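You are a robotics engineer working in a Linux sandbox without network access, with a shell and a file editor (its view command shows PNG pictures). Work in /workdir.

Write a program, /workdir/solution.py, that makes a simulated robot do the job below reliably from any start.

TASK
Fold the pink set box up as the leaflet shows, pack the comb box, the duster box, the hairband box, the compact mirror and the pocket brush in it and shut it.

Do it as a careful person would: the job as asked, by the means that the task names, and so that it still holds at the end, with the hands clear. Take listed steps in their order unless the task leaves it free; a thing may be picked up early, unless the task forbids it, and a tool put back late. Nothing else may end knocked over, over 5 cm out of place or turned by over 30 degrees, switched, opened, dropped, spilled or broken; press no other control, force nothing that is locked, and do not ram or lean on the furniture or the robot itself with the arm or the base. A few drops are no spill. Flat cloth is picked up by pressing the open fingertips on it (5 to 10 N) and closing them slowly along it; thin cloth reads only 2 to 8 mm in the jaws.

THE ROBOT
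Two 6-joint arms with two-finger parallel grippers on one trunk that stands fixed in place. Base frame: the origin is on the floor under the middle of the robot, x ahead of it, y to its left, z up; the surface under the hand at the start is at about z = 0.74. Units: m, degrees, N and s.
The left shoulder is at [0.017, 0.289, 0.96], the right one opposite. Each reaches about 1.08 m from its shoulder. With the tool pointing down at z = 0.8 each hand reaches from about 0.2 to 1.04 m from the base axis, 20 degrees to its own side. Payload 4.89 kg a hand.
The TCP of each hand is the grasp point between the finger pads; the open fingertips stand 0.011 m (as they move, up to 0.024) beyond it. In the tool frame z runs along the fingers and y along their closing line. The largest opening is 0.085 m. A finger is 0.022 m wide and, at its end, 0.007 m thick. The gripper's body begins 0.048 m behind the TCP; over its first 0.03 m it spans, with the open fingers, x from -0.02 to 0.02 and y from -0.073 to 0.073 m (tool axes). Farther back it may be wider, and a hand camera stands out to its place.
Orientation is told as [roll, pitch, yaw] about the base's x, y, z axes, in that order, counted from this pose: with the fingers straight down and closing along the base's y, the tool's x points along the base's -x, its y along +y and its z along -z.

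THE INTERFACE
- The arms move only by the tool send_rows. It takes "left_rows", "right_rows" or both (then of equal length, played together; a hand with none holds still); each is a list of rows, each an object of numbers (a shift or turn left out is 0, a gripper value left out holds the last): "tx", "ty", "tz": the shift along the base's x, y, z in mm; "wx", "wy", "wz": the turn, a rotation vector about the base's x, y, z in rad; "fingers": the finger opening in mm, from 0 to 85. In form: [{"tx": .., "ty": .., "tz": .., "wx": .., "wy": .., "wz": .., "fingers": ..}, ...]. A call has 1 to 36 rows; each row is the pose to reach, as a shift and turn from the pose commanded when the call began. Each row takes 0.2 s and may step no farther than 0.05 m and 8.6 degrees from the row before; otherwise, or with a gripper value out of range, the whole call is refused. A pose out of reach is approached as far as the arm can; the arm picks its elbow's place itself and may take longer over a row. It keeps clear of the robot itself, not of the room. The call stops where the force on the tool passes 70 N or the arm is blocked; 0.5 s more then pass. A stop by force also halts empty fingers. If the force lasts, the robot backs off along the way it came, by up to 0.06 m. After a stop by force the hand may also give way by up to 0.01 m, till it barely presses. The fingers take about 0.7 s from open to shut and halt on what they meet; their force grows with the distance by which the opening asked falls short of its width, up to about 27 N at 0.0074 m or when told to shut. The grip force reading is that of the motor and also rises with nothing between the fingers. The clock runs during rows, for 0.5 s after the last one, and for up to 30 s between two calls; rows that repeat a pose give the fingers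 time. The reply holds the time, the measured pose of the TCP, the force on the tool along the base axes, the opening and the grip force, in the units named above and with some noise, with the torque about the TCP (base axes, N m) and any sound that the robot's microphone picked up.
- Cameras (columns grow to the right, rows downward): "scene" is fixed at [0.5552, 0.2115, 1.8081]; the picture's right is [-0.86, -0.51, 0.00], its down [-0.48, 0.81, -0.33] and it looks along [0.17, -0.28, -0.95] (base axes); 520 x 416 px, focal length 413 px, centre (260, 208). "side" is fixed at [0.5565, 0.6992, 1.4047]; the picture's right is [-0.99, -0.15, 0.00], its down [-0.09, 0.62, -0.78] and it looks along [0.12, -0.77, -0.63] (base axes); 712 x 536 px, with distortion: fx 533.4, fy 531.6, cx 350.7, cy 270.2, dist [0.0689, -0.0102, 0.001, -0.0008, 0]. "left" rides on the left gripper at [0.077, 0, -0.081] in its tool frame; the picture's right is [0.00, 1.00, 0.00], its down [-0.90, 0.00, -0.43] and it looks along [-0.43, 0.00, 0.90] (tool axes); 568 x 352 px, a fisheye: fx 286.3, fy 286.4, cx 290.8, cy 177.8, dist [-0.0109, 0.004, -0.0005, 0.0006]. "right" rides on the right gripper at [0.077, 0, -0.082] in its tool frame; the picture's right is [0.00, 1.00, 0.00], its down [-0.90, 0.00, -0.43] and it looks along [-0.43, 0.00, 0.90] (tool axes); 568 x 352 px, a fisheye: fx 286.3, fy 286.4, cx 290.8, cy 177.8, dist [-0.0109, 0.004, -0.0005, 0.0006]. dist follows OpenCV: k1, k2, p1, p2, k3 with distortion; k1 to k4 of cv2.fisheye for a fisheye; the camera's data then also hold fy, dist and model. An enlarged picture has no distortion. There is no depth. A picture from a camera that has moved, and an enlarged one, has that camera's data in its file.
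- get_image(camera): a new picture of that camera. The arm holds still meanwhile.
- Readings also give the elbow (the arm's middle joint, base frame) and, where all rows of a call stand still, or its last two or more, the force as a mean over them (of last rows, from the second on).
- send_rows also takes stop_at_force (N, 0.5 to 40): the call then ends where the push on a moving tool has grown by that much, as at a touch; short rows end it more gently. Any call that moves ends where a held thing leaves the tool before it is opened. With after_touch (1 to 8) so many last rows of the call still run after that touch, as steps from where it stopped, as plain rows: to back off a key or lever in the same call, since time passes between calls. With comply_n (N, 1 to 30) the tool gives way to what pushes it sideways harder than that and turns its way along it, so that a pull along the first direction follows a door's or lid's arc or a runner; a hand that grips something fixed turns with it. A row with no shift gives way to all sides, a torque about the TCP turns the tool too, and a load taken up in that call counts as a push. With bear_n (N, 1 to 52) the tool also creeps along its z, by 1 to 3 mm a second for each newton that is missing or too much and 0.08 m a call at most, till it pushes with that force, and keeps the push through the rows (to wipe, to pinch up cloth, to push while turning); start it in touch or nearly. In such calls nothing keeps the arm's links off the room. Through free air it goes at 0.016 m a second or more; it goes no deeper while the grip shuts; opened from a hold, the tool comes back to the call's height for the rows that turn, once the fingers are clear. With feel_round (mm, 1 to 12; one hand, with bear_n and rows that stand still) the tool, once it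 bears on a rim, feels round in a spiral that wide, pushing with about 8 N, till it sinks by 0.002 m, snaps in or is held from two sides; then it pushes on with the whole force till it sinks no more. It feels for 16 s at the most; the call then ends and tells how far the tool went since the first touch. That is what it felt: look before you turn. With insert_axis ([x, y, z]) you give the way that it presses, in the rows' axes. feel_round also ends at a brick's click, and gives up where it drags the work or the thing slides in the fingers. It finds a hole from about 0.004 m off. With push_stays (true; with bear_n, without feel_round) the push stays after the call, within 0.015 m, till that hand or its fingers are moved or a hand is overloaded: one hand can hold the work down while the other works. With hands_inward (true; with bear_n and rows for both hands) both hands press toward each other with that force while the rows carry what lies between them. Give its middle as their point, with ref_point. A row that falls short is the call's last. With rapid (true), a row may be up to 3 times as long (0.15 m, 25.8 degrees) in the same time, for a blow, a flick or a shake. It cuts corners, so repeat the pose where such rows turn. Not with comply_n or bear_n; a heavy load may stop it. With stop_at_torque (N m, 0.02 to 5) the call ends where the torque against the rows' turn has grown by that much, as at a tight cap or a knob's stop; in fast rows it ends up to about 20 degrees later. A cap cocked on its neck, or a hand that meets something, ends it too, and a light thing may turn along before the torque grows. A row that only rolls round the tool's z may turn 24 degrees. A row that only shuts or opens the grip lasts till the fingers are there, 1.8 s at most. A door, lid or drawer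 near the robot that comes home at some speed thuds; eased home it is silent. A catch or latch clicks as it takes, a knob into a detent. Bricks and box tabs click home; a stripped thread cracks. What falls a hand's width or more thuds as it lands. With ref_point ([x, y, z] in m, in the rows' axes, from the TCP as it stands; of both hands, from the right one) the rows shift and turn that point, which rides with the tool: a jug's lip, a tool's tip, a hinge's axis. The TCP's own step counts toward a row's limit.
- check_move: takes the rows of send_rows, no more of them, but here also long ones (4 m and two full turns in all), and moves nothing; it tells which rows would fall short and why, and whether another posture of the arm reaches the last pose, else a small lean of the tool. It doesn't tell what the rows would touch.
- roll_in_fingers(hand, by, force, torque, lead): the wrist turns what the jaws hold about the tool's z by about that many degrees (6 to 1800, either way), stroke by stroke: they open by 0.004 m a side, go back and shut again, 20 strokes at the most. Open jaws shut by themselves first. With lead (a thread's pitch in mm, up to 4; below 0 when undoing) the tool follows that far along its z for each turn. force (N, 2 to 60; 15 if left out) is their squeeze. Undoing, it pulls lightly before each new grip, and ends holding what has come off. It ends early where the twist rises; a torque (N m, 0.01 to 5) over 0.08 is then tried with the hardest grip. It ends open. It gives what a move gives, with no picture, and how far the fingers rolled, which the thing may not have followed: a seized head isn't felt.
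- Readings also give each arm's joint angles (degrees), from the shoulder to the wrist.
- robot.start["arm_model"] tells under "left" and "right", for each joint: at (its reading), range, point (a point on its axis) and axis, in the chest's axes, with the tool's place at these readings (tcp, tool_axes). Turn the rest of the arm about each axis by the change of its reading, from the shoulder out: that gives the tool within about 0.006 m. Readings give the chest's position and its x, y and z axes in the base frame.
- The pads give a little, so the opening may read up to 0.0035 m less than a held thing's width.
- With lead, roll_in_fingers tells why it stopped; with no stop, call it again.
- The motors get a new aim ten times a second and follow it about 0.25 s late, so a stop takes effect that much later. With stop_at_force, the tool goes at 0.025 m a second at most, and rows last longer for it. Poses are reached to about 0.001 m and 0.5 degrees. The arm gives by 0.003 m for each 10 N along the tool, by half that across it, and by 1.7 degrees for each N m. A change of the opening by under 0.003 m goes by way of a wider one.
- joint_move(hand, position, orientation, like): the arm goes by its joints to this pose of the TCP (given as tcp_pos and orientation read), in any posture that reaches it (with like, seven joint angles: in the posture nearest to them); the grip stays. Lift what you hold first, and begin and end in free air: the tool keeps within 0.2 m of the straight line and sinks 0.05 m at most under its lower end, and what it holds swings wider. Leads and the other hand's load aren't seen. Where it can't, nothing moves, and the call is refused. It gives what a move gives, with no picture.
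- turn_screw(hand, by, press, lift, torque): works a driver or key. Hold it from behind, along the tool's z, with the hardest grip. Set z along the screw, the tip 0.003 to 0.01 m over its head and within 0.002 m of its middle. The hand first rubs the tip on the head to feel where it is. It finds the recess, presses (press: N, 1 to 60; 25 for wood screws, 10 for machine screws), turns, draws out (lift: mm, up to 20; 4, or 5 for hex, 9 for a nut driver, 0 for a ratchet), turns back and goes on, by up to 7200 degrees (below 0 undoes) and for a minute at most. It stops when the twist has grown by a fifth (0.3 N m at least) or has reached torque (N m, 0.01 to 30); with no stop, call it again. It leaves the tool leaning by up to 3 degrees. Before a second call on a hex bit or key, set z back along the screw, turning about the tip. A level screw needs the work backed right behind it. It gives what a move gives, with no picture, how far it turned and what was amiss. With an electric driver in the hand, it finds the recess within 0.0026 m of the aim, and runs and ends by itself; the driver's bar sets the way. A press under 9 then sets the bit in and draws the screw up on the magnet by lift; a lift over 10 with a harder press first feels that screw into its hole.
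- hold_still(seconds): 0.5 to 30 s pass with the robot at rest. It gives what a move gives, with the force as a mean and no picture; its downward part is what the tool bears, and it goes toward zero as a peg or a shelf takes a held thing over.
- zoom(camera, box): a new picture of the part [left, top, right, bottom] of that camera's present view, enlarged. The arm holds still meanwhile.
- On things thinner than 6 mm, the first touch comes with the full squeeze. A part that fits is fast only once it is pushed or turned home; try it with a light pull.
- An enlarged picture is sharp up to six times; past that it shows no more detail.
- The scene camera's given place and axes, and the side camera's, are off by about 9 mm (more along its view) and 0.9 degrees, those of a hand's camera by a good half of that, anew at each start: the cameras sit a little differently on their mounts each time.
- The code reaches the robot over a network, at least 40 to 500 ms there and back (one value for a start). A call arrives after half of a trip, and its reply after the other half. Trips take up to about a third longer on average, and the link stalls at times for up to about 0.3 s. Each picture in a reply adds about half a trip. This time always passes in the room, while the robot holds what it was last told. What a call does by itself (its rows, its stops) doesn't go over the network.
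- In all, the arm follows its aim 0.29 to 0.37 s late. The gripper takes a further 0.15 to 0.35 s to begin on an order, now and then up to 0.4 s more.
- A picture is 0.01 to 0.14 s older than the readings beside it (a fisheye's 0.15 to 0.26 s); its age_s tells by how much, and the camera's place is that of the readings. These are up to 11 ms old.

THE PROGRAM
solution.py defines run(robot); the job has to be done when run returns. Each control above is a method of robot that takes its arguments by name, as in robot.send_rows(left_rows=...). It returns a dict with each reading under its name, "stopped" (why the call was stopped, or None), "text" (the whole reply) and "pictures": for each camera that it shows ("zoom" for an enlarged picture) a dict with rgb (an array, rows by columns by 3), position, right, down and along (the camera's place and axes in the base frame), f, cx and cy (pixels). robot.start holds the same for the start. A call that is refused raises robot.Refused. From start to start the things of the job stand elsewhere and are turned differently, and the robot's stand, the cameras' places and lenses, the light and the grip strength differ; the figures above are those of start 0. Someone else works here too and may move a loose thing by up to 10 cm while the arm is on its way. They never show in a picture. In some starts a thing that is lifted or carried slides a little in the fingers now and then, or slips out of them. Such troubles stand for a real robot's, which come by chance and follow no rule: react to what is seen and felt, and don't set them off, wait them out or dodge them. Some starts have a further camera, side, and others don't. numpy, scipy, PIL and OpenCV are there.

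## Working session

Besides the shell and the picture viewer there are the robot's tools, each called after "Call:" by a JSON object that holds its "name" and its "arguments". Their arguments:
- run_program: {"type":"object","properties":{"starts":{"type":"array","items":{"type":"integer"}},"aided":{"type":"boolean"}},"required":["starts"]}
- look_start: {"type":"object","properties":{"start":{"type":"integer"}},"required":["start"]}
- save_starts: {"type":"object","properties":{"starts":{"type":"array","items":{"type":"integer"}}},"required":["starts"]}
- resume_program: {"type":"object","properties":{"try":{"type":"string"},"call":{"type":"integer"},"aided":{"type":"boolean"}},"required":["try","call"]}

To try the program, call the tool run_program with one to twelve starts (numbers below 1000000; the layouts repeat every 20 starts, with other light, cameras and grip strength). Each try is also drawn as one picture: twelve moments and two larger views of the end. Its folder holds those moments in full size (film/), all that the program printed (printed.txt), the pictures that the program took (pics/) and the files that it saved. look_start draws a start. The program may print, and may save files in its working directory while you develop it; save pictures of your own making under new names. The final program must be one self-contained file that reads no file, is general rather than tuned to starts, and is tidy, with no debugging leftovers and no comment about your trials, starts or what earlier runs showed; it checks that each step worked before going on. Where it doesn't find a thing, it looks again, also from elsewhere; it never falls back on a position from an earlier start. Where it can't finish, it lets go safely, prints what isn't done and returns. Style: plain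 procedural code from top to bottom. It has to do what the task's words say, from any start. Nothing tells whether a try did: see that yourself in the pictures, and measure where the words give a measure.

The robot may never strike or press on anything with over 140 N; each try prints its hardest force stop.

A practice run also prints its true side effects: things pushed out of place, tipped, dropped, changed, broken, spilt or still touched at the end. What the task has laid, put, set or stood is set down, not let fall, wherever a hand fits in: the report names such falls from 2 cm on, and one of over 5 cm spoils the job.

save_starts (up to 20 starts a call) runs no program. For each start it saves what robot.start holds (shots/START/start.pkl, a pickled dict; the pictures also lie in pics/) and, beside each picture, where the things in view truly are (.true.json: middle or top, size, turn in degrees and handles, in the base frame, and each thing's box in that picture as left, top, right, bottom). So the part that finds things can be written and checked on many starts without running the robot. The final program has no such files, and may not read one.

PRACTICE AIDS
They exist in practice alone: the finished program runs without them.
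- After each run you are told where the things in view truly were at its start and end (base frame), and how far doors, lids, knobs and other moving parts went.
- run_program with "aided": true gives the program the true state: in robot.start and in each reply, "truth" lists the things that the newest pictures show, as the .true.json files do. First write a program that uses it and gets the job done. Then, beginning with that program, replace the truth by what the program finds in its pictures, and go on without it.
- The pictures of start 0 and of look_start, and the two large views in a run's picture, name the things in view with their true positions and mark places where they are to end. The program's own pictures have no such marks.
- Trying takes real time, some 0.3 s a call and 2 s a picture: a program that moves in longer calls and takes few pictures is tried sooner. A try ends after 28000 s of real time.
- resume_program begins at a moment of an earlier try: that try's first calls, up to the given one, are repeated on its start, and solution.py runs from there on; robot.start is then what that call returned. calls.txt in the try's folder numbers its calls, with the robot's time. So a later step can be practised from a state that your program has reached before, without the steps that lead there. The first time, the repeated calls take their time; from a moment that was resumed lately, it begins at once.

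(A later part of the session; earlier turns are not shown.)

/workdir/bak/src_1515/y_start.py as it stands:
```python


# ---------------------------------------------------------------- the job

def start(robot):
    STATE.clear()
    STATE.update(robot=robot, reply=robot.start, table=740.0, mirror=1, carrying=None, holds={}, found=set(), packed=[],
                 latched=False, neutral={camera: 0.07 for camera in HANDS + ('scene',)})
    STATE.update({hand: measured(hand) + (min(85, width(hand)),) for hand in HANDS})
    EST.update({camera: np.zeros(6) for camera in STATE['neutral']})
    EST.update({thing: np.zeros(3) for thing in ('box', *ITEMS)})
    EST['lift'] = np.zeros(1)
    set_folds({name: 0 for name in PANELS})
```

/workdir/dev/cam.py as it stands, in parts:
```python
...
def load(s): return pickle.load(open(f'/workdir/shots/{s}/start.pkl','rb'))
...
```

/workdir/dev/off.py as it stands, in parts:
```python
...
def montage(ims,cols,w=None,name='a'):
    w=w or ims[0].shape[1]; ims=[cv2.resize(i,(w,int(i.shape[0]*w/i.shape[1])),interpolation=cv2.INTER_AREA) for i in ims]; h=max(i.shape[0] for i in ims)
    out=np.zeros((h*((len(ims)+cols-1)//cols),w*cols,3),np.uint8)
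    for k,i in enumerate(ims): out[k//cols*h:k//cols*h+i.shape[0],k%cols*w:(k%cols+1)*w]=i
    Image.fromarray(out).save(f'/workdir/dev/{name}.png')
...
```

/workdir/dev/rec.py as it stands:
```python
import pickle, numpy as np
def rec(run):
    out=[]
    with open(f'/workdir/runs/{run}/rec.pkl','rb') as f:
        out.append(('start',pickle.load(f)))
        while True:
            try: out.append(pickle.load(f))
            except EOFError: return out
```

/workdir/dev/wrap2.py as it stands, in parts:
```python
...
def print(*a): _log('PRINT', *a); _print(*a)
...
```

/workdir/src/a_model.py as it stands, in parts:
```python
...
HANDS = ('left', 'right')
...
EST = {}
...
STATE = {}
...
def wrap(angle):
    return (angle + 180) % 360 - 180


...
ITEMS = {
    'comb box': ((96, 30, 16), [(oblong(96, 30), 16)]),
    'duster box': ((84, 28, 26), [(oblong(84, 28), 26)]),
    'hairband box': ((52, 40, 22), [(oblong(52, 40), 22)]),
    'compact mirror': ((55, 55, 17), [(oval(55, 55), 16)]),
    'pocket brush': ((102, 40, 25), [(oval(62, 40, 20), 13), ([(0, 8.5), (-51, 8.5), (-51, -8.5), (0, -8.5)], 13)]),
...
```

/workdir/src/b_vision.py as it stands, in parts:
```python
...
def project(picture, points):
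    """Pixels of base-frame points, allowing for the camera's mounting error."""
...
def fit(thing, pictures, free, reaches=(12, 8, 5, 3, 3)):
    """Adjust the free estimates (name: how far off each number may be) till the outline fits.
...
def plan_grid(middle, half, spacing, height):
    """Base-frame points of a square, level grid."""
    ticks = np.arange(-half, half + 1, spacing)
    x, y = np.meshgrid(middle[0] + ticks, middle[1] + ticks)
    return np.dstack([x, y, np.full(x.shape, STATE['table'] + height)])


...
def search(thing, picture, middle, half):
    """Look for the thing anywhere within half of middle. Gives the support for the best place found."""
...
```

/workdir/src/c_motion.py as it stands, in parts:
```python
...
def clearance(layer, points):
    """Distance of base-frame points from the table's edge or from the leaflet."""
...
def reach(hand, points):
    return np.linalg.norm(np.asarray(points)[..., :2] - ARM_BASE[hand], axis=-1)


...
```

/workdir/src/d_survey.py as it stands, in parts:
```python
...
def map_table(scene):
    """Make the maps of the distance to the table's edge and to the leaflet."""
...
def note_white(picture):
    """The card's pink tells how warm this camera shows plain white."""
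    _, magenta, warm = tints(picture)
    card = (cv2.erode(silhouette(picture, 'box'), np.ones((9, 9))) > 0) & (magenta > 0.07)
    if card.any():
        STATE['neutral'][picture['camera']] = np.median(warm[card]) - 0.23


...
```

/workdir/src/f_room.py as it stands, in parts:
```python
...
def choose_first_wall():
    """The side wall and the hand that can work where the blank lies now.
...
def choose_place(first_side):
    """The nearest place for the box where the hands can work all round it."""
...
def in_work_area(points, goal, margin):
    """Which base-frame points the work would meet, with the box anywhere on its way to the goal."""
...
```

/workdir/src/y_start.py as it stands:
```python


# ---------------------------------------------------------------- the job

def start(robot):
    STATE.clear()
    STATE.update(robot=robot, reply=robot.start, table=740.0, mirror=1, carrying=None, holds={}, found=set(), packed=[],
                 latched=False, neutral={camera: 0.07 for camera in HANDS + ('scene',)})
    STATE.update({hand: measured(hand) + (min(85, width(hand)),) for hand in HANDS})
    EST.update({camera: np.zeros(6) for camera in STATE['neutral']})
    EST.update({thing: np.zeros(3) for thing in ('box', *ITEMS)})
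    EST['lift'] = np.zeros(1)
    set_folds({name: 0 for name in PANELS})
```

```bash
cd /workdir; cat src/b_vision.py src/d_survey.py
```

```text
# ---------------------------------------------------------------- pictures

def project(picture, points):
    """Pixels of base-frame points, allowing for the camera's mounting error."""
    error = EST[picture['camera']]
    axes = np.column_stack([picture['right'], picture['down'], picture['along']])
    origin = 1000 * np.asarray(picture['position']) + axes @ error[:3]
    seen = (points - origin) @ (axes @ cv2.Rodrigues(np.radians(error[3:]))[0])
    if picture.get('model') == 'fisheye':
        radius = np.hypot(seen[..., 0], seen[..., 1]) + 1e-9
        angle = np.arctan2(radius, seen[..., 2])
        scale = angle * np.polyval(list(picture['dist'])[::-1] + [1], angle ** 2) / radius
    else:
        scale = 1 / seen[..., 2]
    return seen[..., :2] * scale[..., None] * [picture['f'], picture.get('fy', picture['f'])] + [
        picture['cx'] - 0.5, picture['cy'] - 0.5]


def sample(image, pixels):
    return cv2.remap(image.astype(np.float32), pixels.astype(np.float32), None, cv2.INTER_LINEAR)


def tints(picture):
    """Brightness, magenta against green, and red against blue, of each pixel."""
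    if 'tints' not in picture:
        smooth = cv2.GaussianBlur(picture['rgb'].astype(np.float32), (0, 0), 0.8)
        red, green, blue = np.moveaxis(np.log(smooth + 4), 2, 0)
        picture['tints'] = smooth.max(axis=2), (red + blue) / 2 - green, red - blue
    return picture['tints']


def filled_hull(mask):
    image = np.zeros(mask.shape, np.uint8)
    if mask.any():
        cv2.fillConvexPoly(image, cv2.convexHull(cv2.findNonZero(mask.astype(np.uint8))), 1)
    return image > 0


def grown(mask, size):
    return cv2.dilate(mask.astype(np.uint8), np.ones((2 * size + 1, 2 * size + 1))) > 0


def colour_mask(picture, thing):
    """The pixels whose colour the thing may have.

    Glare turns an item white, the card tinges what lies close to it, and its cut edges are thin and white.
    """
    neutral = STATE['neutral'][picture['camera']]
    if (thing, neutral) in picture:
        return picture[thing, neutral]
    bright, magenta, warm = tints(picture)
    teal = (bright > 70) & (magenta < -0.15) & (warm < neutral - 0.45)
    green = (magenta < -0.1) & (bright > 22) & (bright < 150) & ~teal
    pink = (magenta > 0.07) & (warm > neutral + 0.08) & (bright > 70)
    pink |= (magenta > 0.13) & (warm > neutral + 0.15) & (bright > 40) | (magenta > 0.02) & (bright > 245)
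    light = bright > (min(170, 1.7 * np.median(bright[green])) if green.any() else 120)
    tinged = grown(pink, 25) & (picture['camera'] in HANDS)
    not_blue, not_yellow = warm > min(neutral, 0) - 0.15, warm < max(neutral, 0) + 0.13 + 0.09 * tinged
    white = light & (np.abs(magenta) < 0.06) & not_blue & not_yellow
    thin = cv2.morphologyEx(picture['rgb'][..., 1], cv2.MORPH_TOPHAT, np.ones((11, 11))) > 35
    mask = {
        'table': green,
        'box': pink | thin & grown(pink, 6) & (magenta > -0.06),
        'leaflet': light & (np.abs(magenta) < 0.08),
        'comb box': white,
        'duster box': light & (magenta < 0.04) & not_blue & ((magenta > -0.18) | (warm > neutral + 0.2)),
        'hairband box': white | (np.abs(magenta + 0.03) < 0.1) & (bright > 45) & (warm < neutral - 0.35 + 0.25 * light),
        'compact mirror': (bright > 70) & (magenta > 0.09) & (warm < neutral),
        'pocket brush': teal,
    }[thing]
    if thing == 'pocket brush':
        labels, count = label(grown(teal, 40 if picture['camera'] in HANDS else 14))
        for group in range(1, count + 1):
            mask = mask | grown(filled_hull(teal & (labels == group)), 2) & ~green & ~(pink & light)
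    if thing in ITEMS:
        mask = ~grown(~grown(mask, 1), 1)
        gaps = label(~mask)[0]
        mask |= np.bincount(gaps.ravel())[gaps] < 5000
    picture[thing, neutral] = mask
    return mask


def silhouette(picture, thing):
    image = np.zeros(picture['rgb'].shape[:2], np.uint8)
    for face in faces(thing):
        cv2.fillPoly(image, [np.round(16 * project(picture, face)).astype(np.int32)], 1, shift=4)
    return image


def find_edges(picture, thing, reach):
    """Match the thing's expected outline to the picture.

    Gives the matched points' indices, their outward normals, the pixels where the edge
    really is, and how many points were looked for, leaving out those that something hides.
    """
    rings = [project(picture, face) for face in faces(thing)]
    pixels = np.vstack(rings)
    normals = np.vstack([np.roll(ring, -1, axis=0) - ring for ring in rings])[:, ::-1] * [1, -1]
    normals /= np.linalg.norm(normals, axis=1, keepdims=True) + 1e-9
    covered = sample(silhouette(picture, thing), pixels[:, None] + normals[:, None] * np.array([[-3], [3]])) > 0.3
    normals[covered[:, 1]] *= -1
    in_view = ((pixels > 6) & (pixels < np.array(picture['rgb'].shape[1::-1]) - 7)).all(axis=1)
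    index = np.flatnonzero((covered[:, 0] != covered[:, 1]) & in_view)
    if not len(index):
        return index, normals[index], pixels[index], 0
    steps = np.arange(-reach - 3, reach + 3.1, 0.5)
    probes = pixels[index, None] + normals[index, None] * steps[:, None]
    mask = colour_mask(picture, thing)
    inside = sample(mask, probes)
    level = sample(picture['rgb'][..., 0] / 255 if thing == 'box' else cv2.blur(mask * 1.0, (3, 3)), probes)
    drop = (level[:, 4:-8] - level[:, 8:-4]) * (inside[:, :-12] > 0.5) * (inside[:, 12:] < 0.5)
    steps = steps[6:-6]
    best = np.argmax(drop * (1 - 0.5 * np.abs(steps) / reach), axis=1)
    weight = np.clip(drop, 0, 1) ** 2 * (np.abs(steps - steps[best, None]) <= 1.5)
    offset = (weight @ steps) / (weight.sum(axis=1) + 1e-9)
    found = drop[np.arange(len(best)), best] > 0.08
    edge = pixels[index] + normals[index] * offset[:, None]
    plain = sample(mask | colour_mask(picture, 'table'), probes[:, 2 * reach:2 * reach + 7:3]).min(axis=1) > 0.5
    return index[found], normals[index][found], edge[found], (found | plain).sum()


def fit(thing, pictures, free, reaches=(12, 8, 5, 3, 3)):
    """Adjust the free estimates (name: how far off each number may be) till the outline fits.

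    Gives the share of the outline in view that the pictures bear out.
    """
    slots = [(name, i) for name, spread in free.items() for i in range(len(spread))]
    spread = np.concatenate(list(free.values())).astype(float)
    EST.update({name: EST[name].copy() for name in free})
    moved, support = np.zeros(len(slots)), 0
    for reach in reaches:
        matches = [find_edges(picture, thing, reach) for picture in pictures]

        def misfit():
            points = np.vstack(faces(thing))
            return np.concatenate([((project(picture, points[index]) - edge) * normals).sum(axis=1)
                                   for picture, (index, normals, edge, _) in zip(pictures, matches)])

        errors = misfit()
        slopes = np.zeros((len(errors), len(slots)))
        for k, (name, i) in enumerate(slots):
            EST[name][i] += 0.01
            slopes[:, k] = (misfit() - errors) / 0.01
            EST[name][i] -= 0.01
        step = np.zeros(len(slots))
        for scale in (reach / 2, reach / 3, reach / 4, reach / 5):
            weighted = slopes.T / (1 + ((errors + slopes @ step) / scale) ** 2) ** 2 / (1 + reach / 3)
            step = -np.linalg.solve(weighted @ slopes + np.diag(spread ** -2), weighted @ errors + moved / spread ** 2)
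        for (name, i), change in zip(slots, step):
            EST[name][i] += change
        moved += step
        support = (np.abs(errors + slopes @ step) < 1.5).sum() / max(20, sum(match[3] for match in matches))
    return support


def mismatch(picture):
    """How many pixels show card where none is expected, or none where it is. Only the table counts in full then."""
    drawn, card = silhouette(picture, 'box') > 0, colour_mask(picture, 'box')
    bare = np.maximum(colour_mask(picture, 'table'), 0.3 * (~card & (tints(picture)[0] > 70)))
    return (card & ~drawn).sum() + bare[drawn].sum()


def plan_grid(middle, half, spacing, height):
    """Base-frame points of a square, level grid."""
    ticks = np.arange(-half, half + 1, spacing)
    x, y = np.meshgrid(middle[0] + ticks, middle[1] + ticks)
    return np.dstack([x, y, np.full(x.shape, STATE['table'] + height)])


def middle_and_axis(points):
    spread = np.cov(points[:, :2].T)
    return points[:, :2].mean(axis=0), heading([spread[0, 0] - spread[1, 1], 2 * spread[0, 1]]) / 2


def may_lie_at(thing, point):
    """A thing lies on the table and not on the leaflet's face, and an item not where another one is."""
    others = [np.linalg.norm(EST[item][:2] - point) for item in STATE['found'] - {thing} if thing in ITEMS]
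    return clearance('edge', point) > 0 and clearance('leaflet', point) > 0 and min(others, default=99) > 20


def overlap(picture, name):
    """How well an item's expected outline covers the patch of its colour there, from 0 to 1."""
    drawn, labels = silhouette(picture, name) > 0, label(colour_mask(picture, name))[0]
    patch = labels == np.bincount(labels[drawn], minlength=2)[1:].argmax() + 1
    return (drawn & patch).sum() / max(1, (drawn | patch).sum())


def search(thing, picture, middle, half):
    """Look for the thing anywhere within half of middle. Gives the support for the best place found."""
    if thing == 'box':
        spacing, height, area, reaches = 4, 0, 110000, (30, 24, 18, 12, 8, 5, 3, 3)
    else:
        length, breadth, tall = ITEMS[thing][0]
        spacing, height, area, reaches = 1.5, tall / 2, length * breadth, (10, 7, 5, 3, 3)
    grid = plan_grid(middle, half, spacing, height)
    pixels = project(picture, grid)
    labels = label(sample(colour_mask(picture, thing), pixels) > 0.5)[0]
    sizes = np.bincount(labels.ravel()) * spacing ** 2 / area
    best, best_place = 0, EST[thing]
    for blob in np.flatnonzero((sizes[1:] > 0.15) & (sizes[1:] < 2.5)) + 1:
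        centre, axis = middle_and_axis(grid[labels == blob])
        if not may_lie_at(thing, centre):
            continue
        around = plan_grid(centre, 100 * spacing, 2 * spacing, height)
        for angle in (axis, axis + 180, best_place[2]):
            EST[thing] = np.array([centre[0], centre[1], angle])
            for _ in range(2):
                drawn = around[sample(silhouette(picture, thing), project(picture, around)) > 0.5]
                if len(drawn):
                    EST[thing][:2] += centre - drawn[:, :2].mean(axis=0)
            support = fit(thing, [picture], {thing: (50, 50, 30)}, reaches)
            if thing != 'box':
                support = overlap(picture, thing)
            if support > best:
                best, best_place = support, EST[thing]
    EST[thing] = best_place
    return best


# ---------------------------------------------------------------- finding things

def locate_box(picture, *loose):
    """Find the box near where it was last seen, with the angles of the loose panels. Gives whether it is there."""
    before = dict(EST)
    for spread, reaches in ((5, (12, 8, 5, 3, 3)), (20, (40, 30, 20, 12, 8, 5, 3, 3))):
        if fit('box', [picture], {'box': (spread, spread, spread / 4), **{name: (8,) for name in loose}}, reaches) > 0.5:
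            return True
        EST.update(before)
    return False


def seen_angle(picture, name, angles):
    """Of these angles, the one at which the panel agrees best with the picture."""
    def misses(angle):
        set_folds({name: angle})
        return mismatch(picture)

    set_folds({name: min(angles, key=misses)})
    return EST[name][0]


def revise_folds(picture):
    """Correct the angle of each panel that plainly stands otherwise than believed."""
    for name in 2 * list(PANELS)[1:]:
        believed, misses = EST[name][0], mismatch(picture)
        seen_angle(picture, name, range(0, 101, 10))
        if mismatch(picture) > misses - 200:
            set_folds({name: believed})


def locate_item(name, picture):
    """Find an item where it was last seen or farther off. Gives how well it fits the picture."""
    before = EST[name]
    fit(name, [picture], {name: (8, 8, 10)}, (10, 7, 5, 3, 3))
    support = overlap(picture, name)
    if support < 0.8:
        EST[name] = before
        support = search(name, picture, before, 180)
    return support


def look_for(thing, scene):
    """Find a thing anywhere: in the scene picture, else with the hands' cameras. Gives that picture."""
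    before = EST[thing]
    if search(thing, scene, (700, 0), 720) > 0.5:
        return scene
    for x, y in [EST['box'][:2]] * (thing != 'box') + [(560, 280), (560, -280), (720, 470), (720, -470), (500, 60)]:
        hand = 'left' if y > 0 else 'right'
        view = base_pose(np.array([x, y, STATE['table'] + 300]), opening=85)
        move({hand: travel(hand, view, 300) + [view] * 2})
        picture = take(hand)
        park(hand)
        if search(thing, picture, (700, 0), 720) > 0.5:
            return picture
    EST[thing] = before
    raise Failed(f'the {thing} is nowhere to be seen')


def find_items(scene):
    for name in ITEMS:
        if name not in STATE['packed']:
            look_for(name, scene)
            STATE['found'].add(name)


def map_table(scene):
    """Make the maps of the distance to the table's edge and to the leaflet."""
    pixels = project(scene, plan_grid(MAP_MIDDLE, MAP_HALF, MAP_CELL, 0))
    green = binary_opening(sample(colour_mask(scene, 'table'), pixels) > 0.5, iterations=2)
    labels = label(green)[0]
    table = filled_hull(green & (np.bincount(labels.ravel())[labels] * MAP_CELL ** 2 > 20000))
    STATE['edge'] = MAP_CELL * (distance_transform_edt(table) - distance_transform_edt(~table))
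    pale = binary_closing(sample(colour_mask(scene, 'leaflet'), pixels) > 0.5, iterations=2)
    pale &= (STATE['edge'] > 15) & (sample(silhouette(scene, 'box'), pixels) < 0.1)
    labels = label(binary_opening(binary_fill_holes(pale), iterations=2))[0]
    if labels.any():
        sheet = labels == np.bincount(labels.ravel())[1:].argmax() + 1
        sheet = filled_hull(sheet | np.roll(sheet, 150 // MAP_CELL, axis=1))
        STATE['leaflet'] = MAP_CELL * distance_transform_edt(~sheet)


def note_white(picture):
    """The card's pink tells how warm this camera shows plain white."""
    _, magenta, warm = tints(picture)
    card = (cv2.erode(silhouette(picture, 'box'), np.ones((9, 9))) > 0) & (magenta > 0.07)
    if card.any():
        STATE['neutral'][picture['camera']] = np.median(warm[card]) - 0.23


def measure_table():
    heights = []
    for hand, y, camera in ((STATE['front'], -60, FRONT), (STATE['back'], 70, BACK)):
        move({hand: travel(hand, pose((0, y, 25), camera=camera))})
        if feel_down(hand, pose((0, y, -25), camera=camera)):
            heights.append(measured(hand)[0][2] - tip_length(0) - 1.7)
        move({hand: travel(hand, pose((0, 3 * y, 170), camera=camera))})
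    if not heights:
        raise Failed('the fingers do not meet the card')
    STATE['table'] = min(heights)


def calibrate():
    """See the flat blank from several sides: that gives its place and the cameras' mounting errors."""
    front, back = STATE['front'], STATE['back']
    pictures = []
    for x, y_front, y_back, across, lengthwise in ((-20, -110, 290, -1, -1), (-50, -60, 230, -1, 0), (0, -90, 240, 0, 1)):
        views = {front: pose((x, y_front, 170), camera=(across, -lengthwise, 0), opening=85),
                 back: pose((x, y_back, 170), camera=(across, lengthwise, 0), opening=85)}
        move({hand: travel(hand, view) + [view] * 2 for hand, view in views.items()})
        pictures += [take(front), take(back)]
    mount = (4, 4, 6, 0.4, 0.4, 0.4)
    support = fit('box', pictures, {'box': (25, 25, 2), 'left': mount, 'right': mount}, (30, 24, 18, 12, 8, 5, 3, 3))
    if support < 0.6:
        EST.update({hand: np.zeros(6) for hand in HANDS})
        raise Failed('the views of the blank do not agree')
    for picture in pictures[-2:]:
        note_white(picture)


def survey():
    STATE['found'].clear()
    set_folds({name: 0 for name in PANELS})
    park(*HANDS)
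    note_white(look_for('box', take('scene')))
    EST['box'][2] = wrap(EST['box'][2])
    STATE['mirror'] = np.sign(EST['box'][2])
    STATE['back'], STATE['front'] = HANDS if STATE['mirror'] > 0 else HANDS[::-1]
    measure_table()
    calibrate()
    park(*HANDS)
    scene = take_scene()
    fit('box', [scene], {'scene': (9, 9, 15, 1, 1, 1)}, (36, 28, 20, 12, 8, 5, 3, 3))
    map_table(scene)
    find_items(scene)
```

```bash
cd /workdir; cat src/e_items.py; cat dev/ik.py dev/t24.py dev/off.py dev/final.sh dev/mk2.sh; ls runs | tail -20; nproc
```

```text
# ---------------------------------------------------------------- handling the items

# Item: where along it the fingers take it, how high their tips are then, its place in the box,
# and whether it lies along the front wall there.
PACKING = {
    'comb box': (0, 4, (-31, 57), True),
    'duster box': (0, 11, (-42, -46), True),
    'hairband box': (0, 6, (46, -41), False),
    'compact mirror': (0, 4, (48, 24), False),
    'pocket brush': (18, 4, (-38, 4), True),
}
CARRY_HEIGHT = 72


def plan_grip(name):
    """The hand for an item, the end of the item that its camera is to face, and the way the fingers point."""
    point = to_base((PACKING[name][0], 0, 0), name)
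    hand = min(HANDS, key=lambda hand: reach(hand, point))
    outward = unit(np.append(point[:2] - ARM_BASE[hand], 0))
    if name == 'compact mirror':
        EST[name][2] = heading(outward)
    axis = frame(name)[1][:, 0]
    end = min((1, -1), key=lambda end: abs(wrist_turn(hand, point, end * axis))
              + 3 * max(0, 20 - clearance('leaflet', point + 100 * end * axis)))
    lean = np.clip((reach(hand, point) - 900) / 266, 0, 0.6)
    return hand, end, outward * lean - UP * np.sqrt(1 - lean ** 2)


def grip_pose(name, grip, lift, opening, place=None):
    """The fingers astride the item, lift above the pose in which they take it from the table."""
    _, end, along = grip
    offset, tips = PACKING[name][:2]
    breadth = ITEMS[name][0][1]
    camera = end * frame(name, place)[1][:, 0]
    axes = base_pose(np.zeros(3), along, camera)[1]
    tips = max(tips, 1 + np.abs(axes[2, :2]) @ (11, breadth / 2 + 7))
    return base_pose(to_base((offset, 0, tips + lift), name, place), along, camera, opening, breadth)


def close_in(name):
    """Bring the open fingers just over the item, following it if it has been moved. Gives the grip."""
    _, breadth, tall = ITEMS[name][0]
    for _ in range(8):
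        grip = plan_grip(name)
        hand = grip[0]
        park(other(hand))
        way = travel(hand, grip_pose(name, grip, 100, breadth + 24))
        for lift, tolerance in ((100, 25), (tall + 10, 4)):
            expected = EST[name].copy()
            move({hand: way + [grip_pose(name, grip, lift, breadth + 24)] * 3})
            if locate_item(name, take(hand)) < 0.4:
                raise Failed(f'the {name} is not where it was')
            if name == 'compact mirror':
                EST[name][2] = expected[2]
            if np.linalg.norm(EST[name][:2] - expected[:2]) > tolerance or abs(wrap(EST[name][2] - expected[2])) > tolerance:
                break
            way = []
        else:
            return grip
    raise Failed(f'the {name} does not lie still')


def pick_up(name):
    """Take the item between the fingers. Gives the grip."""
    _, breadth, tall = ITEMS[name][0]
    grip = close_in(name)
    hand = grip[0]
    move({hand: [grip_pose(name, grip, tall + 5, breadth + 24)]})
    if feel_down(hand, grip_pose(name, grip, 0, breadth + 24)):
        if tip_height(STATE[hand]) > tall / 2 + 4:
            raise Failed(f'the fingers meet something above the {name}')
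        move({hand: [raised(STATE[hand], tip_height(STATE[hand]) + 4)]})
    move({hand: [opened(hand, breadth - 14)] * 2})
    if not breadth - 9 < width(hand) < breadth + 6:
        raise Failed(f'the {name} is not between the fingers')
    STATE['carrying'] = hand, STATE[hand]
    return grip


def let_go(*hands):
    STATE['carrying'] = None
    move({hand: [opened(hand, min(85, width(hand) + 8))] * 2 for hand in hands})


def put_back():
    """Set a held item down where it was taken from."""
    hand, taken = STATE['carrying']
    if width(hand) > taken[2] + 3:
        move({hand: travel(hand, raised(taken, 40), CARRY_HEIGHT + 15, 30)}, step=30)
        feel_down(hand, shifted(taken, -4 * UP), 3)


def carry(name, grip, place):
    """Bring the held item over the place."""
    hand, breadth = grip[0], ITEMS[name][0][1]
    above = grip_pose(name, grip, CARRY_HEIGHT, breadth - 14, place)
    move({hand: travel(hand, above, tip_height(above), 30) + [above] * 2}, step=30)
    if width(hand) < breadth - 11:
        raise Failed('it slipped out of the fingers')


def slide_in_fingers(name, picture, place):
    """How far the held item, which should hang over the place, has slid along the fingers' pads."""
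    item = colour_mask(picture, name)
    votes = 1.0 * item - ((colour_mask(picture, 'box') | colour_mask(picture, 'table')) & ~item)
    EST['lift'] = np.array([float(CARRY_HEIGHT)])

    def agreement(slide):
        EST[name] = place + slide
        return votes[silhouette(picture, name) > 0].sum()

    slide = max(np.outer(np.arange(-24, 25), frame(name, place)[1][:, 0]), key=agreement)
    EST.update({name: place + slide, 'lift': np.zeros(1)})
    return slide


def set_down(name, grip, place):
    """Lower the held item till it stands and let go. Gives a picture of it."""
    hand, breadth = grip[0], ITEMS[name][0][1]
    move({hand: [grip_pose(name, grip, CARRY_HEIGHT, breadth - 14, place)] * 2})
    floor = grip_pose(name, grip, -4, breadth - 14, place)
    feel_down(hand, floor, 3)
    if tip_height(STATE[hand]) > tip_height(floor) + 16:
        raise Failed(f'the {name} comes down on something')
    let_go(hand)
    EST[name] = np.array(place)
    move({hand: [raised(STATE[hand], 60)] + [raised(STATE[hand], 100)] * 3}, step=25)
    return take(hand)


def lies_in_box(name):
    return np.abs(to_work(np.vstack(faces(name)))[:, :2] / (108, 85)).max() < 1


def pack(name):
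    _, _, spot, lengthwise = PACKING[name]
    if np.linalg.norm(EST[name][:2] - to_base((*spot, 0))[:2]) > 12 or not lies_in_box(name):
        grip = pick_up(name)
        hand, end, _ = grip
        camera = NEAR if lengthwise else own_side(hand)

        def slot():
            return np.append(to_base((*spot, 0))[:2], heading(end * frame()[1] @ camera))

        carry(name, grip, slot())
        picture = take(hand)
        slide = slide_in_fingers(name, picture, slot())
        if not locate_box(picture):
            raise Failed('the box is not where it was')
        if locate_item(name, set_down(name, grip, slot() - slide)) < 0.5 or not lies_in_box(name):
            raise Failed(f'the {name} is not seen in the box')
    STATE['packed'].append(name)
exec(open('/workdir/dev/off.py').read())
import pickle
_M=pickle.load(open('/workdir/shots/0/start.pkl','rb'))['arm_model']
J=[0,1,3,4,5,6]
def fk(hand,q):
    m=_M[hand]; Rm=np.eye(3); t=np.zeros(3); pts=[]; axs=[]
    for k,j in enumerate(J):
        p=1000*np.array(m['point'][j]); a=unit(m['axis'][j]); pts.append(Rm@p+t); axs.append(Rm@a)
        r=Rotation.from_rotvec(a*np.radians(q[k]-m['at'][j])).as_matrix()
        t=t+Rm@(p-r@p); Rm=Rm@r
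    off=np.array([0,0,960.])
    return Rm@(1000*np.array(m['tcp']))+t+off, Rm@np.array(m['tool_axes']).T, np.array(pts)+off, np.array(axs)
def ik(hand,target,q):
    q=np.array(q,float); rng=np.array(_M[hand]['range'])[J]
    for _ in range(60):
        p,Rm,pts,axs=fk(hand,q)
        e=np.r_[target[0]-p,200*Rotation.from_matrix(target[1]@Rm.T).as_rotvec()]
        if np.linalg.norm(e)<0.3: break
        Jm=np.vstack([np.cross(axs,p-pts).T,200*axs.T])
        dq=np.degrees(Jm.T@np.linalg.solve(Jm@Jm.T+100*np.eye(6),e)); dq*=min(1,10/abs(dq).max())
        q=np.clip(q+dq,rng[:,0],rng[:,1])
    return q,np.linalg.norm(e)
def q0(hand): return np.array(_M[hand]['at'])[J]
def follow(hand,way,q=None):
    q=q0(hand) if q is None else q; p,Rm,_,_=fk(hand,q); out=[]
    for s in in_steps((p,Rm,0),way,45):
        q,e=ik(hand,s,q); out.append((q,e))
    return out
def summ(out):
    Q=np.array([q for q,e in out]); return f"err {max(e for q,e in out):.0f} elbow {Q[:,2].min():.0f} j4 {Q[:,3].min():.0f}..{Q[:,3].max():.0f} j5 {Q[:,4].min():.0f}..{Q[:,4].max():.0f} j6 {Q[:,5].min():.0f}..{Q[:,5].max():.0f}"
def setup(place):
    start(R(load(0))); EST['box']=np.array(place,float); STATE['mirror']=np.sign(place[2]); STATE['table']=740.
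    STATE['back'], STATE['front'] = HANDS if STATE['mirror'] > 0 else HANDS[::-1]
exec(open('/workdir/dev/ik.py').read())
def tight(out):
    Q=np.array([q for q,e in out]); rng=np.array(_M['left']['range'])[J]
    m=np.minimum(Q-rng[:,0],rng[:,1]-Q).min(0)
    return f"e{max(e for q,e in out):.0f} m{m.min():.0f}@{m.argmin()+1} j5>{np.abs(Q[:,4]).min():.0f}"
for sd in range(20):
    pic,T=scene(sd); map_table(pic)
    for n in ITEMS:
        EST[n]=np.array([*(1000*np.array(T[n]['centre'][:2])),T[n]['yaw']]) if n in T else np.array([0,0,0.])
    side,hand=choose_first_wall(); g=choose_place(side)
    moved=[n[:4] for n in ITEMS if in_work_area(np.vstack(faces(n)),g,0).any()]
    line=f"{sd} {EST['box'].round(0)}->{g.round(0)} {side} {moved}"
    EST['box']=g; front,back=STATE['front'],STATE['back']; wall,lid=72,17
    for s in (1,-1):
        def over_lid(x, length, height):
            return pose(on_lid(wall, lid, length) + (x * s, 0, 0) + height * ray(wall + lid + 90), -ray(wall + lid + 60), FRONT)
        q=follow(front,[pose((0,-90,170),camera=FRONT)])[-1][0]
        line+=' | '+tight(follow(front,[astride_near_wall(0),tilted(astride_near_wall(0),34),astride_near_wall(0,70),pose((0, -20, 190), -ray(120), FRONT),over_lid(144,205,60),over_lid(144,154,-29),over_lid(77,127,15)],q))
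    q=follow(back,[pose((0,120,170),camera=BACK)])[-1][0]
    line+=' | B '+tight(follow(back,[tilted(astride_lid(-5,0,0,70,80),34),tilted(astride_lid(-5,0,0,70,-15),34),astride_lid(29,0,0,0,-15),astride_lid(89,5,0,0,-15),astride_lid(36,4,0,0,15),astride_lid(32,4,50,0,15),astride_lid(32,4,100,0,15),astride_lid(34,4,57,0,85),pose((20,110,240)),shifted(behind_lid(20,6,130,50),frame()[1]@(0,90,0)),behind_lid(20,6,130,50),behind_lid(89,20,110,30),behind_lid(90,90,130,25)],q))
    print(line)
import sys, time, glob; sys.path.insert(0,'/workdir/dev')
from cam import load, truth
from rec import rec
from PIL import Image
for f in sorted(glob.glob('/workdir/src/[a-w]_*.py'))+['/workdir/src/y_start.py']: exec(open(f).read())
_w=open('/workdir/dev/wrap2.py').read(); exec(_w[_w.index('def _true_box'):_w.index('class _Rec')]); _T={}
class R:
    def __init__(s,st): s.start=st
def scene(s):
    st=load(s); start(R(st)); T=truth(s); _T.clear(); _T.update(T); pic=dict(st['pictures']['scene'],camera='scene')
    tb=_true_box(T); STATE['mirror']=np.sign(sind(tb[2])); EST['box']=tb
    STATE['back'], STATE['front'] = HANDS if STATE['mirror'] > 0 else HANDS[::-1]
    fit('box',[pic],{'scene':(9,9,15,1,1,1)},(20,16,12,8,5,3,3)); note_white(pic)
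    return pic,T
def at(Rr,i):
    """restore the state at picture call i"""
    start(R(Rr[0][1])); r=Rr[i][1]; EST.update({k:v.copy() for k,v in r['_est'].items()}); STATE.update(r['_state'])
    STATE['back'], STATE['front'] = HANDS if STATE['mirror'] > 0 else HANDS[::-1]
    _T.clear(); _T.update({t['name']:t for t in r.get('truth',[])})
    c=list(r['pictures'])[0]; return dict(r['pictures'][c],camera=c)
def overlay(pic,things):
    im=pic['rgb'].copy()
    for t in things:
        cs=cv2.findContours(silhouette(pic,t),cv2.RETR_LIST,cv2.CHAIN_APPROX_NONE)[0]; cv2.drawContours(im,cs,-1,(0,255,255),1)
    return im
def montage(ims,cols,w=None,name='a'):
    w=w or ims[0].shape[1]; ims=[cv2.resize(i,(w,int(i.shape[0]*w/i.shape[1])),interpolation=cv2.INTER_AREA) for i in ims]; h=max(i.shape[0] for i in ims)
    out=np.zeros((h*((len(ims)+cols-1)//cols),w*cols,3),np.uint8)
    for k,i in enumerate(ims): out[k//cols*h:k//cols*h+i.shape[0],k%cols*w:(k%cols+1)*w]=i
    Image.fromarray(out).save(f'/workdir/dev/{name}.png')
def tagged(im,text):
    im=np.ascontiguousarray(im); cv2.putText(im,str(text),(5,18),0,0.55,(255,255,0),2); return im
#!/bin/bash
cd /workdir
cat src/[a-w]_*.py src/y_start.py src/z_run.py > solution.py
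python3 - <<'PY'
import re,ast,collections
s=open('/workdir/solution.py').read()
s=re.sub(r'\n+(# -{20,})',r'\n\n\n\1',s); s=re.sub(r'\n{4,}','\n\n\n',s); open('/workdir/solution.py','w').write(s)
t=ast.parse(s); used=collections.Counter(n.id for n in ast.walk(t) if isinstance(n,ast.Name) and isinstance(n.ctx,ast.Load))
names=[n.name for n in t.body if isinstance(n,(ast.FunctionDef,ast.ClassDef))]+[a.asname or a.name for n in t.body if isinstance(n,(ast.Import,ast.ImportFrom)) for a in n.names]+[x.id for n in t.body if isinstance(n,ast.Assign) for tg in n.targets for x in ast.walk(tg) if isinstance(x,ast.Name)]
print('unused:',[n for n in names if not used[n]])
import builtins
defined=set(names)|set(dir(builtins))|{n.id for n in ast.walk(t) if isinstance(n,ast.Name) and isinstance(n.ctx,ast.Store)}|{n.arg for n in ast.walk(t) if isinstance(n,ast.arg)}|{n.name for n in ast.walk(t) if isinstance(n,(ast.FunctionDef,ast.ExceptHandler))}
print('undefined:',[n for n in used if n not in defined],'lines',s.count('\n'),'longest',max(map(len,s.split('\n'))))
PY
#!/bin/bash
# mk2.sh main [try call]
cd /workdir
if [ -n "$2" ]; then R="('$2', $3)"; else R=None; fi
(cat src/[a-w]_*.py src/y_start.py src/$1.py; echo "RESUME = $R"; cat dev/wrap2.py) > solution.py; python3 -m py_compile solution.py; python3 -m pyflakes solution.py 2>/dev/null
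045_start316
045_start319
046_start58
047_start58
048_start58
049_start58
050_start58
051_start58
052_start402
052_start403
052_start406
052_start407
052_start408
052_start410
052_start411
052_start413
052_start414
052_start417
052_start418
052_start419
2
```

```bash
cd /workdir; for s in 413 417 403 402 410 411; do echo == $s; cat runs/052_start$s/printed.txt | head -20; ls runs/052_start$s/pics | grep png | tr '\n' ' '; echo; done; cat dev/cam.py | head -40; head -c 900 runs/052_start413/pics/027_zoom.json; tail -5 runs/052_start410/calls.txt
```

```text
== 413
Trying to make room: there is no free spot for the duster box
Trying to make room: there is no free spot for the duster box
Trying to make room: there is no free spot for the duster box
Trying to make room: there is no free spot for the duster box
Not done: make room, fold the first side wall, slide the blank to its working place, fold the second side wall, fold the near front ear, fold the far front ear, fold and latch the front wall, fold the near back ear, fold the far back ear, raise the back wall, fold the far wing, fold the near wing, fold the flap, pack the comb box, pack the duster box, pack the hairband box, pack the compact mirror, pack the pocket brush, lift the lid, shut the lid
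000_left.png 000_right.png 000_scene.png 000_side.png 002_scene.png 016_left.png 017_right.png 019_left.png 020_right.png 023_left.png 024_right.png 027_zoom.png 028_zoom.png 029_zoom.png 030_zoom.png 033_right.png 035_right.png 047_zoom.png 048_zoom.png 049_zoom.png 050_zoom.png 053_right.png 055_right.png 067_zoom.png 068_zoom.png 069_zoom.png 070_zoom.png 073_right.png 075_right.png 087_zoom.png 088_zoom.png 089_zoom.png 090_zoom.png 093_right.png 095_right.png 
== 417
Trying to make room: there is no free spot for the pocket brush
Trying to make room: there is no free spot for the pocket brush
Trying to make room: there is no free spot for the pocket brush
Trying to make room: there is no free spot for the pocket brush
Not done: make room, fold the first side wall, slide the blank to its working place, fold the second side wall, fold the near front ear, fold the far front ear, fold and latch the front wall, fold the near back ear, fold the far back ear, raise the back wall, fold the far wing, fold the near wing, fold the flap, pack the comb box, pack the duster box, pack the hairband box, pack the compact mirror, pack the pocket brush, lift the lid, shut the lid
000_left.png 000_right.png 000_scene.png 000_side.png 002_scene.png 016_right.png 017_left.png 019_right.png 020_left.png 023_right.png 024_left.png 027_zoom.png 028_zoom.png 029_zoom.png 030_zoom.png 033_right.png 035_right.png 047_right.png 051_left.png 054_left.png 065_left.png 068_left.png 070_left.png 082_zoom.png 083_zoom.png 084_zoom.png 085_zoom.png 088_left.png 090_left.png 101_zoom.png 102_zoom.png 103_zoom.png 104_zoom.png 107_left.png 109_left.png 120_zoom.png 121_zoom.png 122_zoom.png 123_zoom.png 125_left.png 128_left.png 
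== 403
Trying to fold the far wing: the far wing stands at only 30 degrees
Trying to fold the far wing: the box is not where it was
Trying to fold the far wing: the box is not where it was
Trying to fold the far wing: the box is not where it was
Not done: fold the far wing, fold the near wing, fold the flap, pack the comb box, pack the duster box, pack the hairband box, pack the compact mirror, pack the pocket brush, lift the lid, shut the lid
000_left.png 000_right.png 000_scene.png 000_side.png 002_scene.png 016_right.png 017_left.png 019_right.png 020_left.png 023_right.png 024_left.png 026_zoom.png 027_zoom.png 028_zoom.png 029_zoom.png 032_right.png 044_right.png 048_right.png 057_right.png 059_right.png 070_right.png 078_right.png 086_right.png 108_right.png 110_left.png 118_left.png 124_left.png 126_right.png 144_right.png 150_right.png 154_zoom.png 155_zoom.png 156_zoom.png 157_zoom.png 159_left.png 163_right.png 166_left.png 170_right.png 173_right.png 178_zoom.png 179_zoom.png 180_zoom.png 181_zoom.png 183_left.png 186_right.png 191_zoom.png 192_zoom.png 193_zoom.png 194_zoom.png 196_left.png 199_right.png 203_left.png 206_right.png 209_right.png 
== 402
Trying to fold and latch the front wall: the inner wall is not behind the fingers
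Trying to fold and latch the front wall: the inner wall is not behind the fingers
Trying to fold and latch the front wall: the inner wall is not behind the fingers
Trying to fold and latch the front wall: the inner wall is not behind the fingers
Not done: fold and latch the front wall, fold the near back ear, fold the far back ear, raise the back wall, fold the far wing, fold the near wing, fold the flap, pack the comb box, pack the duster box, pack the hairband box, pack the compact mirror, pack the pocket brush, lift the lid, shut the lid
000_left.png 000_right.png 000_scene.png 000_side.png 002_scene.png 016_left.png 017_right.png 019_left.png 020_right.png 023_left.png 024_right.png 027_zoom.png 028_zoom.png 029_zoom.png 030_zoom.png 033_right.png 035_right.png 047_right.png 050_right.png 052_right.png 064_right.png 068_right.png 079_right.png 082_left.png 092_left.png 100_left.png 107_left.png 122_zoom.png 123_zoom.png 124_zoom.png 126_zoom.png 128_left.png 144_zoom.png 145_zoom.png 146_zoom.png 147_zoom.png 150_left.png 166_zoom.png 167_zoom.png 168_zoom.png 169_zoom.png 171_left.png 
== 410
Trying to lift the lid: a pose was out of reach
Trying to lift the lid: a pose was out of reach
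Trying to lift the lid: a pose was out of reach
Trying to lift the lid: a pose was out of reach
Not done: lift the lid, shut the lid
The hands could not be taken aside: a pose was out of reach
000_left.png 000_right.png 000_scene.png 000_side.png 002_scene.png 016_right.png 017_left.png 019_right.png 020_left.png 023_right.png 024_left.png 027_zoom.png 028_zoom.png 029_zoom.png 030_zoom.png 033_right.png 035_right.png 047_right.png 051_right.png 063_right.png 067_right.png 076_right.png 078_right.png 089_right.png 097_right.png 104_right.png 127_right.png 130_left.png 137_left.png 143_left.png 145_right.png 163_right.png 168_right.png 174_right.png 176_right.png 193_left.png 197_right.png 199_right.png 204_right.png 210_right.png 212_right.png 214_right.png 219_right.png 225_right.png 227_right.png 229_right.png 234_right.png 240_right.png 243_left.png 245_left.png 251_left.png 256_left.png 258_left.png 260_left.png 266_left.png 271_left.png 273_right.png 
== 411
Trying to lift the lid: a pose was out of reach
Trying to lift the lid: a pose was out of reach
Trying to lift the lid: a pose was out of reach
Trying to lift the lid: a pose was out of reach
Not done: lift the lid, shut the lid
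The hands could not be taken aside: a pose was out of reach
000_left.png 000_right.png 000_scene.png 000_side.png 002_scene.png 016_left.png 017_right.png 019_left.png 020_right.png 023_left.png 024_right.png 026_zoom.png 027_zoom.png 028_zoom.png 030_zoom.png 033_left.png 045_left.png 049_left.png 058_left.png 060_left.png 071_left.png 079_left.png 087_left.png 111_left.png 113_right.png 121_right.png 127_right.png 129_left.png 147_left.png 153_left.png 158_left.png 161_left.png 177_right.png 181_right.png 183_right.png 188_right.png 194_right.png 196_right.png 198_right.png 204_right.png 209_right.png 211_right.png 213_right.png 219_right.png 224_right.png 227_left.png 229_left.png 235_left.png 240_left.png 242_left.png 244_left.png 250_left.png 255_left.png 257_left.png 
import numpy as np, cv2, pickle, json, glob
def rays(cam, uv):
    uv=np.asarray(uv,float).reshape(-1,1,2)
    K=np.array([[cam['f'],0,cam['cx']],[0,cam.get('fy',cam['f']),cam['cy']],[0,0,1.]])
    if cam.get('model')=='fisheye': n=cv2.fisheye.undistortPoints(uv,K,np.array(cam['dist'],float))
    elif 'dist' in cam: n=cv2.undistortPoints(uv,K,np.array(cam['dist'],float))
    else: n=cv2.undistortPoints(uv,K,np.zeros(5))
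    n=n.reshape(-1,2)
    d=n[:,:1]*np.array(cam['right'])+n[:,1:]*np.array(cam['down'])+np.array(cam['along'])
    return d/np.linalg.norm(d,axis=1,keepdims=True)
def tri(cams,uvs):
    A=np.zeros((3,3));b=np.zeros(3)
    for c,uv in zip(cams,uvs):
        d=rays(c,uv)[0];P=np.eye(3)-np.outer(d,d);A+=P;b+=P@np.array(c['position'])
    return np.linalg.solve(A,b)
def load(s): return pickle.load(open(f'/workdir/shots/{s}/start.pkl','rb'))
def truth(s):
    T={}
    for f in glob.glob(f'/workdir/shots/{s}/pics/*.true.json'):
        for t in json.load(open(f))['things']: T.setdefault(t['name'],t)
    return T
{"position": [0.8074, -0.1902, 1.8663], "right": [0.9522, 0.3054, 0.0], "down": [0.2996, -0.9339, -0.1952], "along": [-0.0596, 0.1858, -0.9808], "f": 881.4, "cx": 520.0, "cy": 416.0, "age_s": 0.052}241 599.3 s send_rows
242 600.9 s send_rows
243 602.0 s send_rows
244 603.6 s send_rows
245 604.9 s send_rows
```

```bash
cd /workdir; cat > dev/t30.py <<'E'
exec(open('/workdir/dev/off.py').read())
import json
def lp(run,name,cam=None):
    d=json.load(open(f'/workdir/runs/{run}/pics/{name}.json')) ; d['rgb']=np.array(Image.open(f'/workdir/runs/{run}/pics/{name}.png').convert('RGB')); d['camera']=cam or name.split('_')[1]; return d
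def tiles(run,n):
    t=[lp(run,f'{n+i:03d}_zoom','scene') for i in range(4)]
    return dict(t[0],rgb=np.vstack([np.hstack([t[0]['rgb'],t[1]['rgb']]),np.hstack([t[2]['rgb'],t[3]['rgb']])]))
E
python3 - <<'E'
exec(open('/workdir/dev/t30.py').read())
import os
for r in ('052_start413','052_start417'):
    print(sorted(os.listdir(f'/workdir/runs/{r}/pics'))[:60])
E
```

```text
['000_left.json', '000_left.png', '000_right.json', '000_right.png', '000_scene.json', '000_scene.png', '000_side.json', '000_side.png', '002_scene.json', '002_scene.png', '016_left.json', '016_left.png', '017_right.json', '017_right.png', '019_left.json', '019_left.png', '020_right.json', '020_right.png', '023_left.json', '023_left.png', '024_right.json', '024_right.png', '027_zoom.json', '027_zoom.png', '028_zoom.json', '028_zoom.png', '029_zoom.json', '029_zoom.png', '030_zoom.json', '030_zoom.png', '033_right.json', '033_right.png', '035_right.json', '035_right.png', '047_zoom.json', '047_zoom.png', '048_zoom.json', '048_zoom.png', '049_zoom.json', '049_zoom.png', '050_zoom.json', '050_zoom.png', '053_right.json', '053_right.png', '055_right.json', '055_right.png', '067_zoom.json', '067_zoom.png', '068_zoom.json', '068_zoom.png', '069_zoom.json', '069_zoom.png', '070_zoom.json', '070_zoom.png', '073_right.json', '073_right.png', '075_right.json', '075_right.png', '087_zoom.json', '087_zoom.png']
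['000_left.json', '000_left.png', '000_right.json', '000_right.png', '000_scene.json', '000_scene.png', '000_side.json', '000_side.png', '002_scene.json', '002_scene.png', '016_right.json', '016_right.png', '017_left.json', '017_left.png', '019_right.json', '019_right.png', '020_left.json', '020_left.png', '023_right.json', '023_right.png', '024_left.json', '024_left.png', '027_zoom.json', '027_zoom.png', '028_zoom.json', '028_zoom.png', '029_zoom.json', '029_zoom.png', '030_zoom.json', '030_zoom.png', '033_right.json', '033_right.png', '035_right.json', '035_right.png', '047_right.json', '047_right.png', '051_left.json', '051_left.png', '054_left.json', '054_left.png', '065_left.json', '065_left.png', '068_left.json', '068_left.png', '070_left.json', '070_left.png', '082_zoom.json', '082_zoom.png', '083_zoom.json', '083_zoom.png', '084_zoom.json', '084_zoom.png', '085_zoom.json', '085_zoom.png', '088_left.json', '088_left.png', '090_left.json', '090_left.png', '101_zoom.json', '101_zoom.png']
```

```bash
cd /workdir; cat > dev/t31.py <<'E'
exec(open('/workdir/dev/t30.py').read())
def redo(run,n):
    start(R(load(0)))
    sc=lp(run,'002_scene'); search('box',sc,(700,0),720); note_white(sc)
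    EST['box'][2]=wrap(EST['box'][2]); STATE['mirror']=np.sign(EST['box'][2]); STATE['back'], STATE['front'] = HANDS if STATE['mirror'] > 0 else HANDS[::-1]
    s=tiles(run,n); fit('box',[s],{'scene':(9,9,15,1,1,1)},(36,28,20,12,8,5,3,3)); map_table(s)
    for name in ITEMS: search(name,s,(700,0),720); STATE['found'].add(name)
    return s
if __name__=='__main__':
  ims=[]
  for run,n in (('052_start413',27),('052_start417',27)):
    s=redo(run,n); side,hand=choose_first_wall(); g=choose_place(side); print(run,EST['box'].round(),g.round(),side,{k:EST[k].round().tolist() for k in ITEMS})
    im=s['rgb'].copy(); P=plan_grid((700,0),700,20,0).reshape(-1,3); px=project(s,P).astype(int)
    e=clearance('edge',P)>70; l=clearance('leaflet',P)>130; w=~in_work_area(P,g,65)
    for p,a,b,c,q in zip(px,e,l,w,P):
        r=[380<reach(h,q)<820 for h in HANDS]
        if a: cv2.circle(im,tuple(map(int,p)),2,(255,0,0) if not b else (0,0,255) if not c else (255,255,0) if not any(r) else (255,255,255),-1)
    ims.append(im)
  montage(ims,2,800)
E
python3 dev/t31.py
```

```text
052_start413 [ 641.   31. -116.] [ 631.   31. -105.] near {'comb box': [595.0, -437.0, -58.0], 'duster box': [772.0, -248.0, 15.0], 'hairband box': [776.0, -361.0, -5.0], 'compact mirror': [547.0, 278.0, -41.0], 'pocket brush': [929.0, 319.0, 265.0]}
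052_start417 [ 714. -224.  104.] [ 644. -159.  104.] near {'comb box': [949.0, -428.0, -40.0], 'duster box': [653.0, -560.0, -4.0], 'hairband box': [554.0, -507.0, -66.0], 'compact mirror': [612.0, 193.0, 88.0], 'pocket brush': [725.0, 210.0, 169.0]}
```

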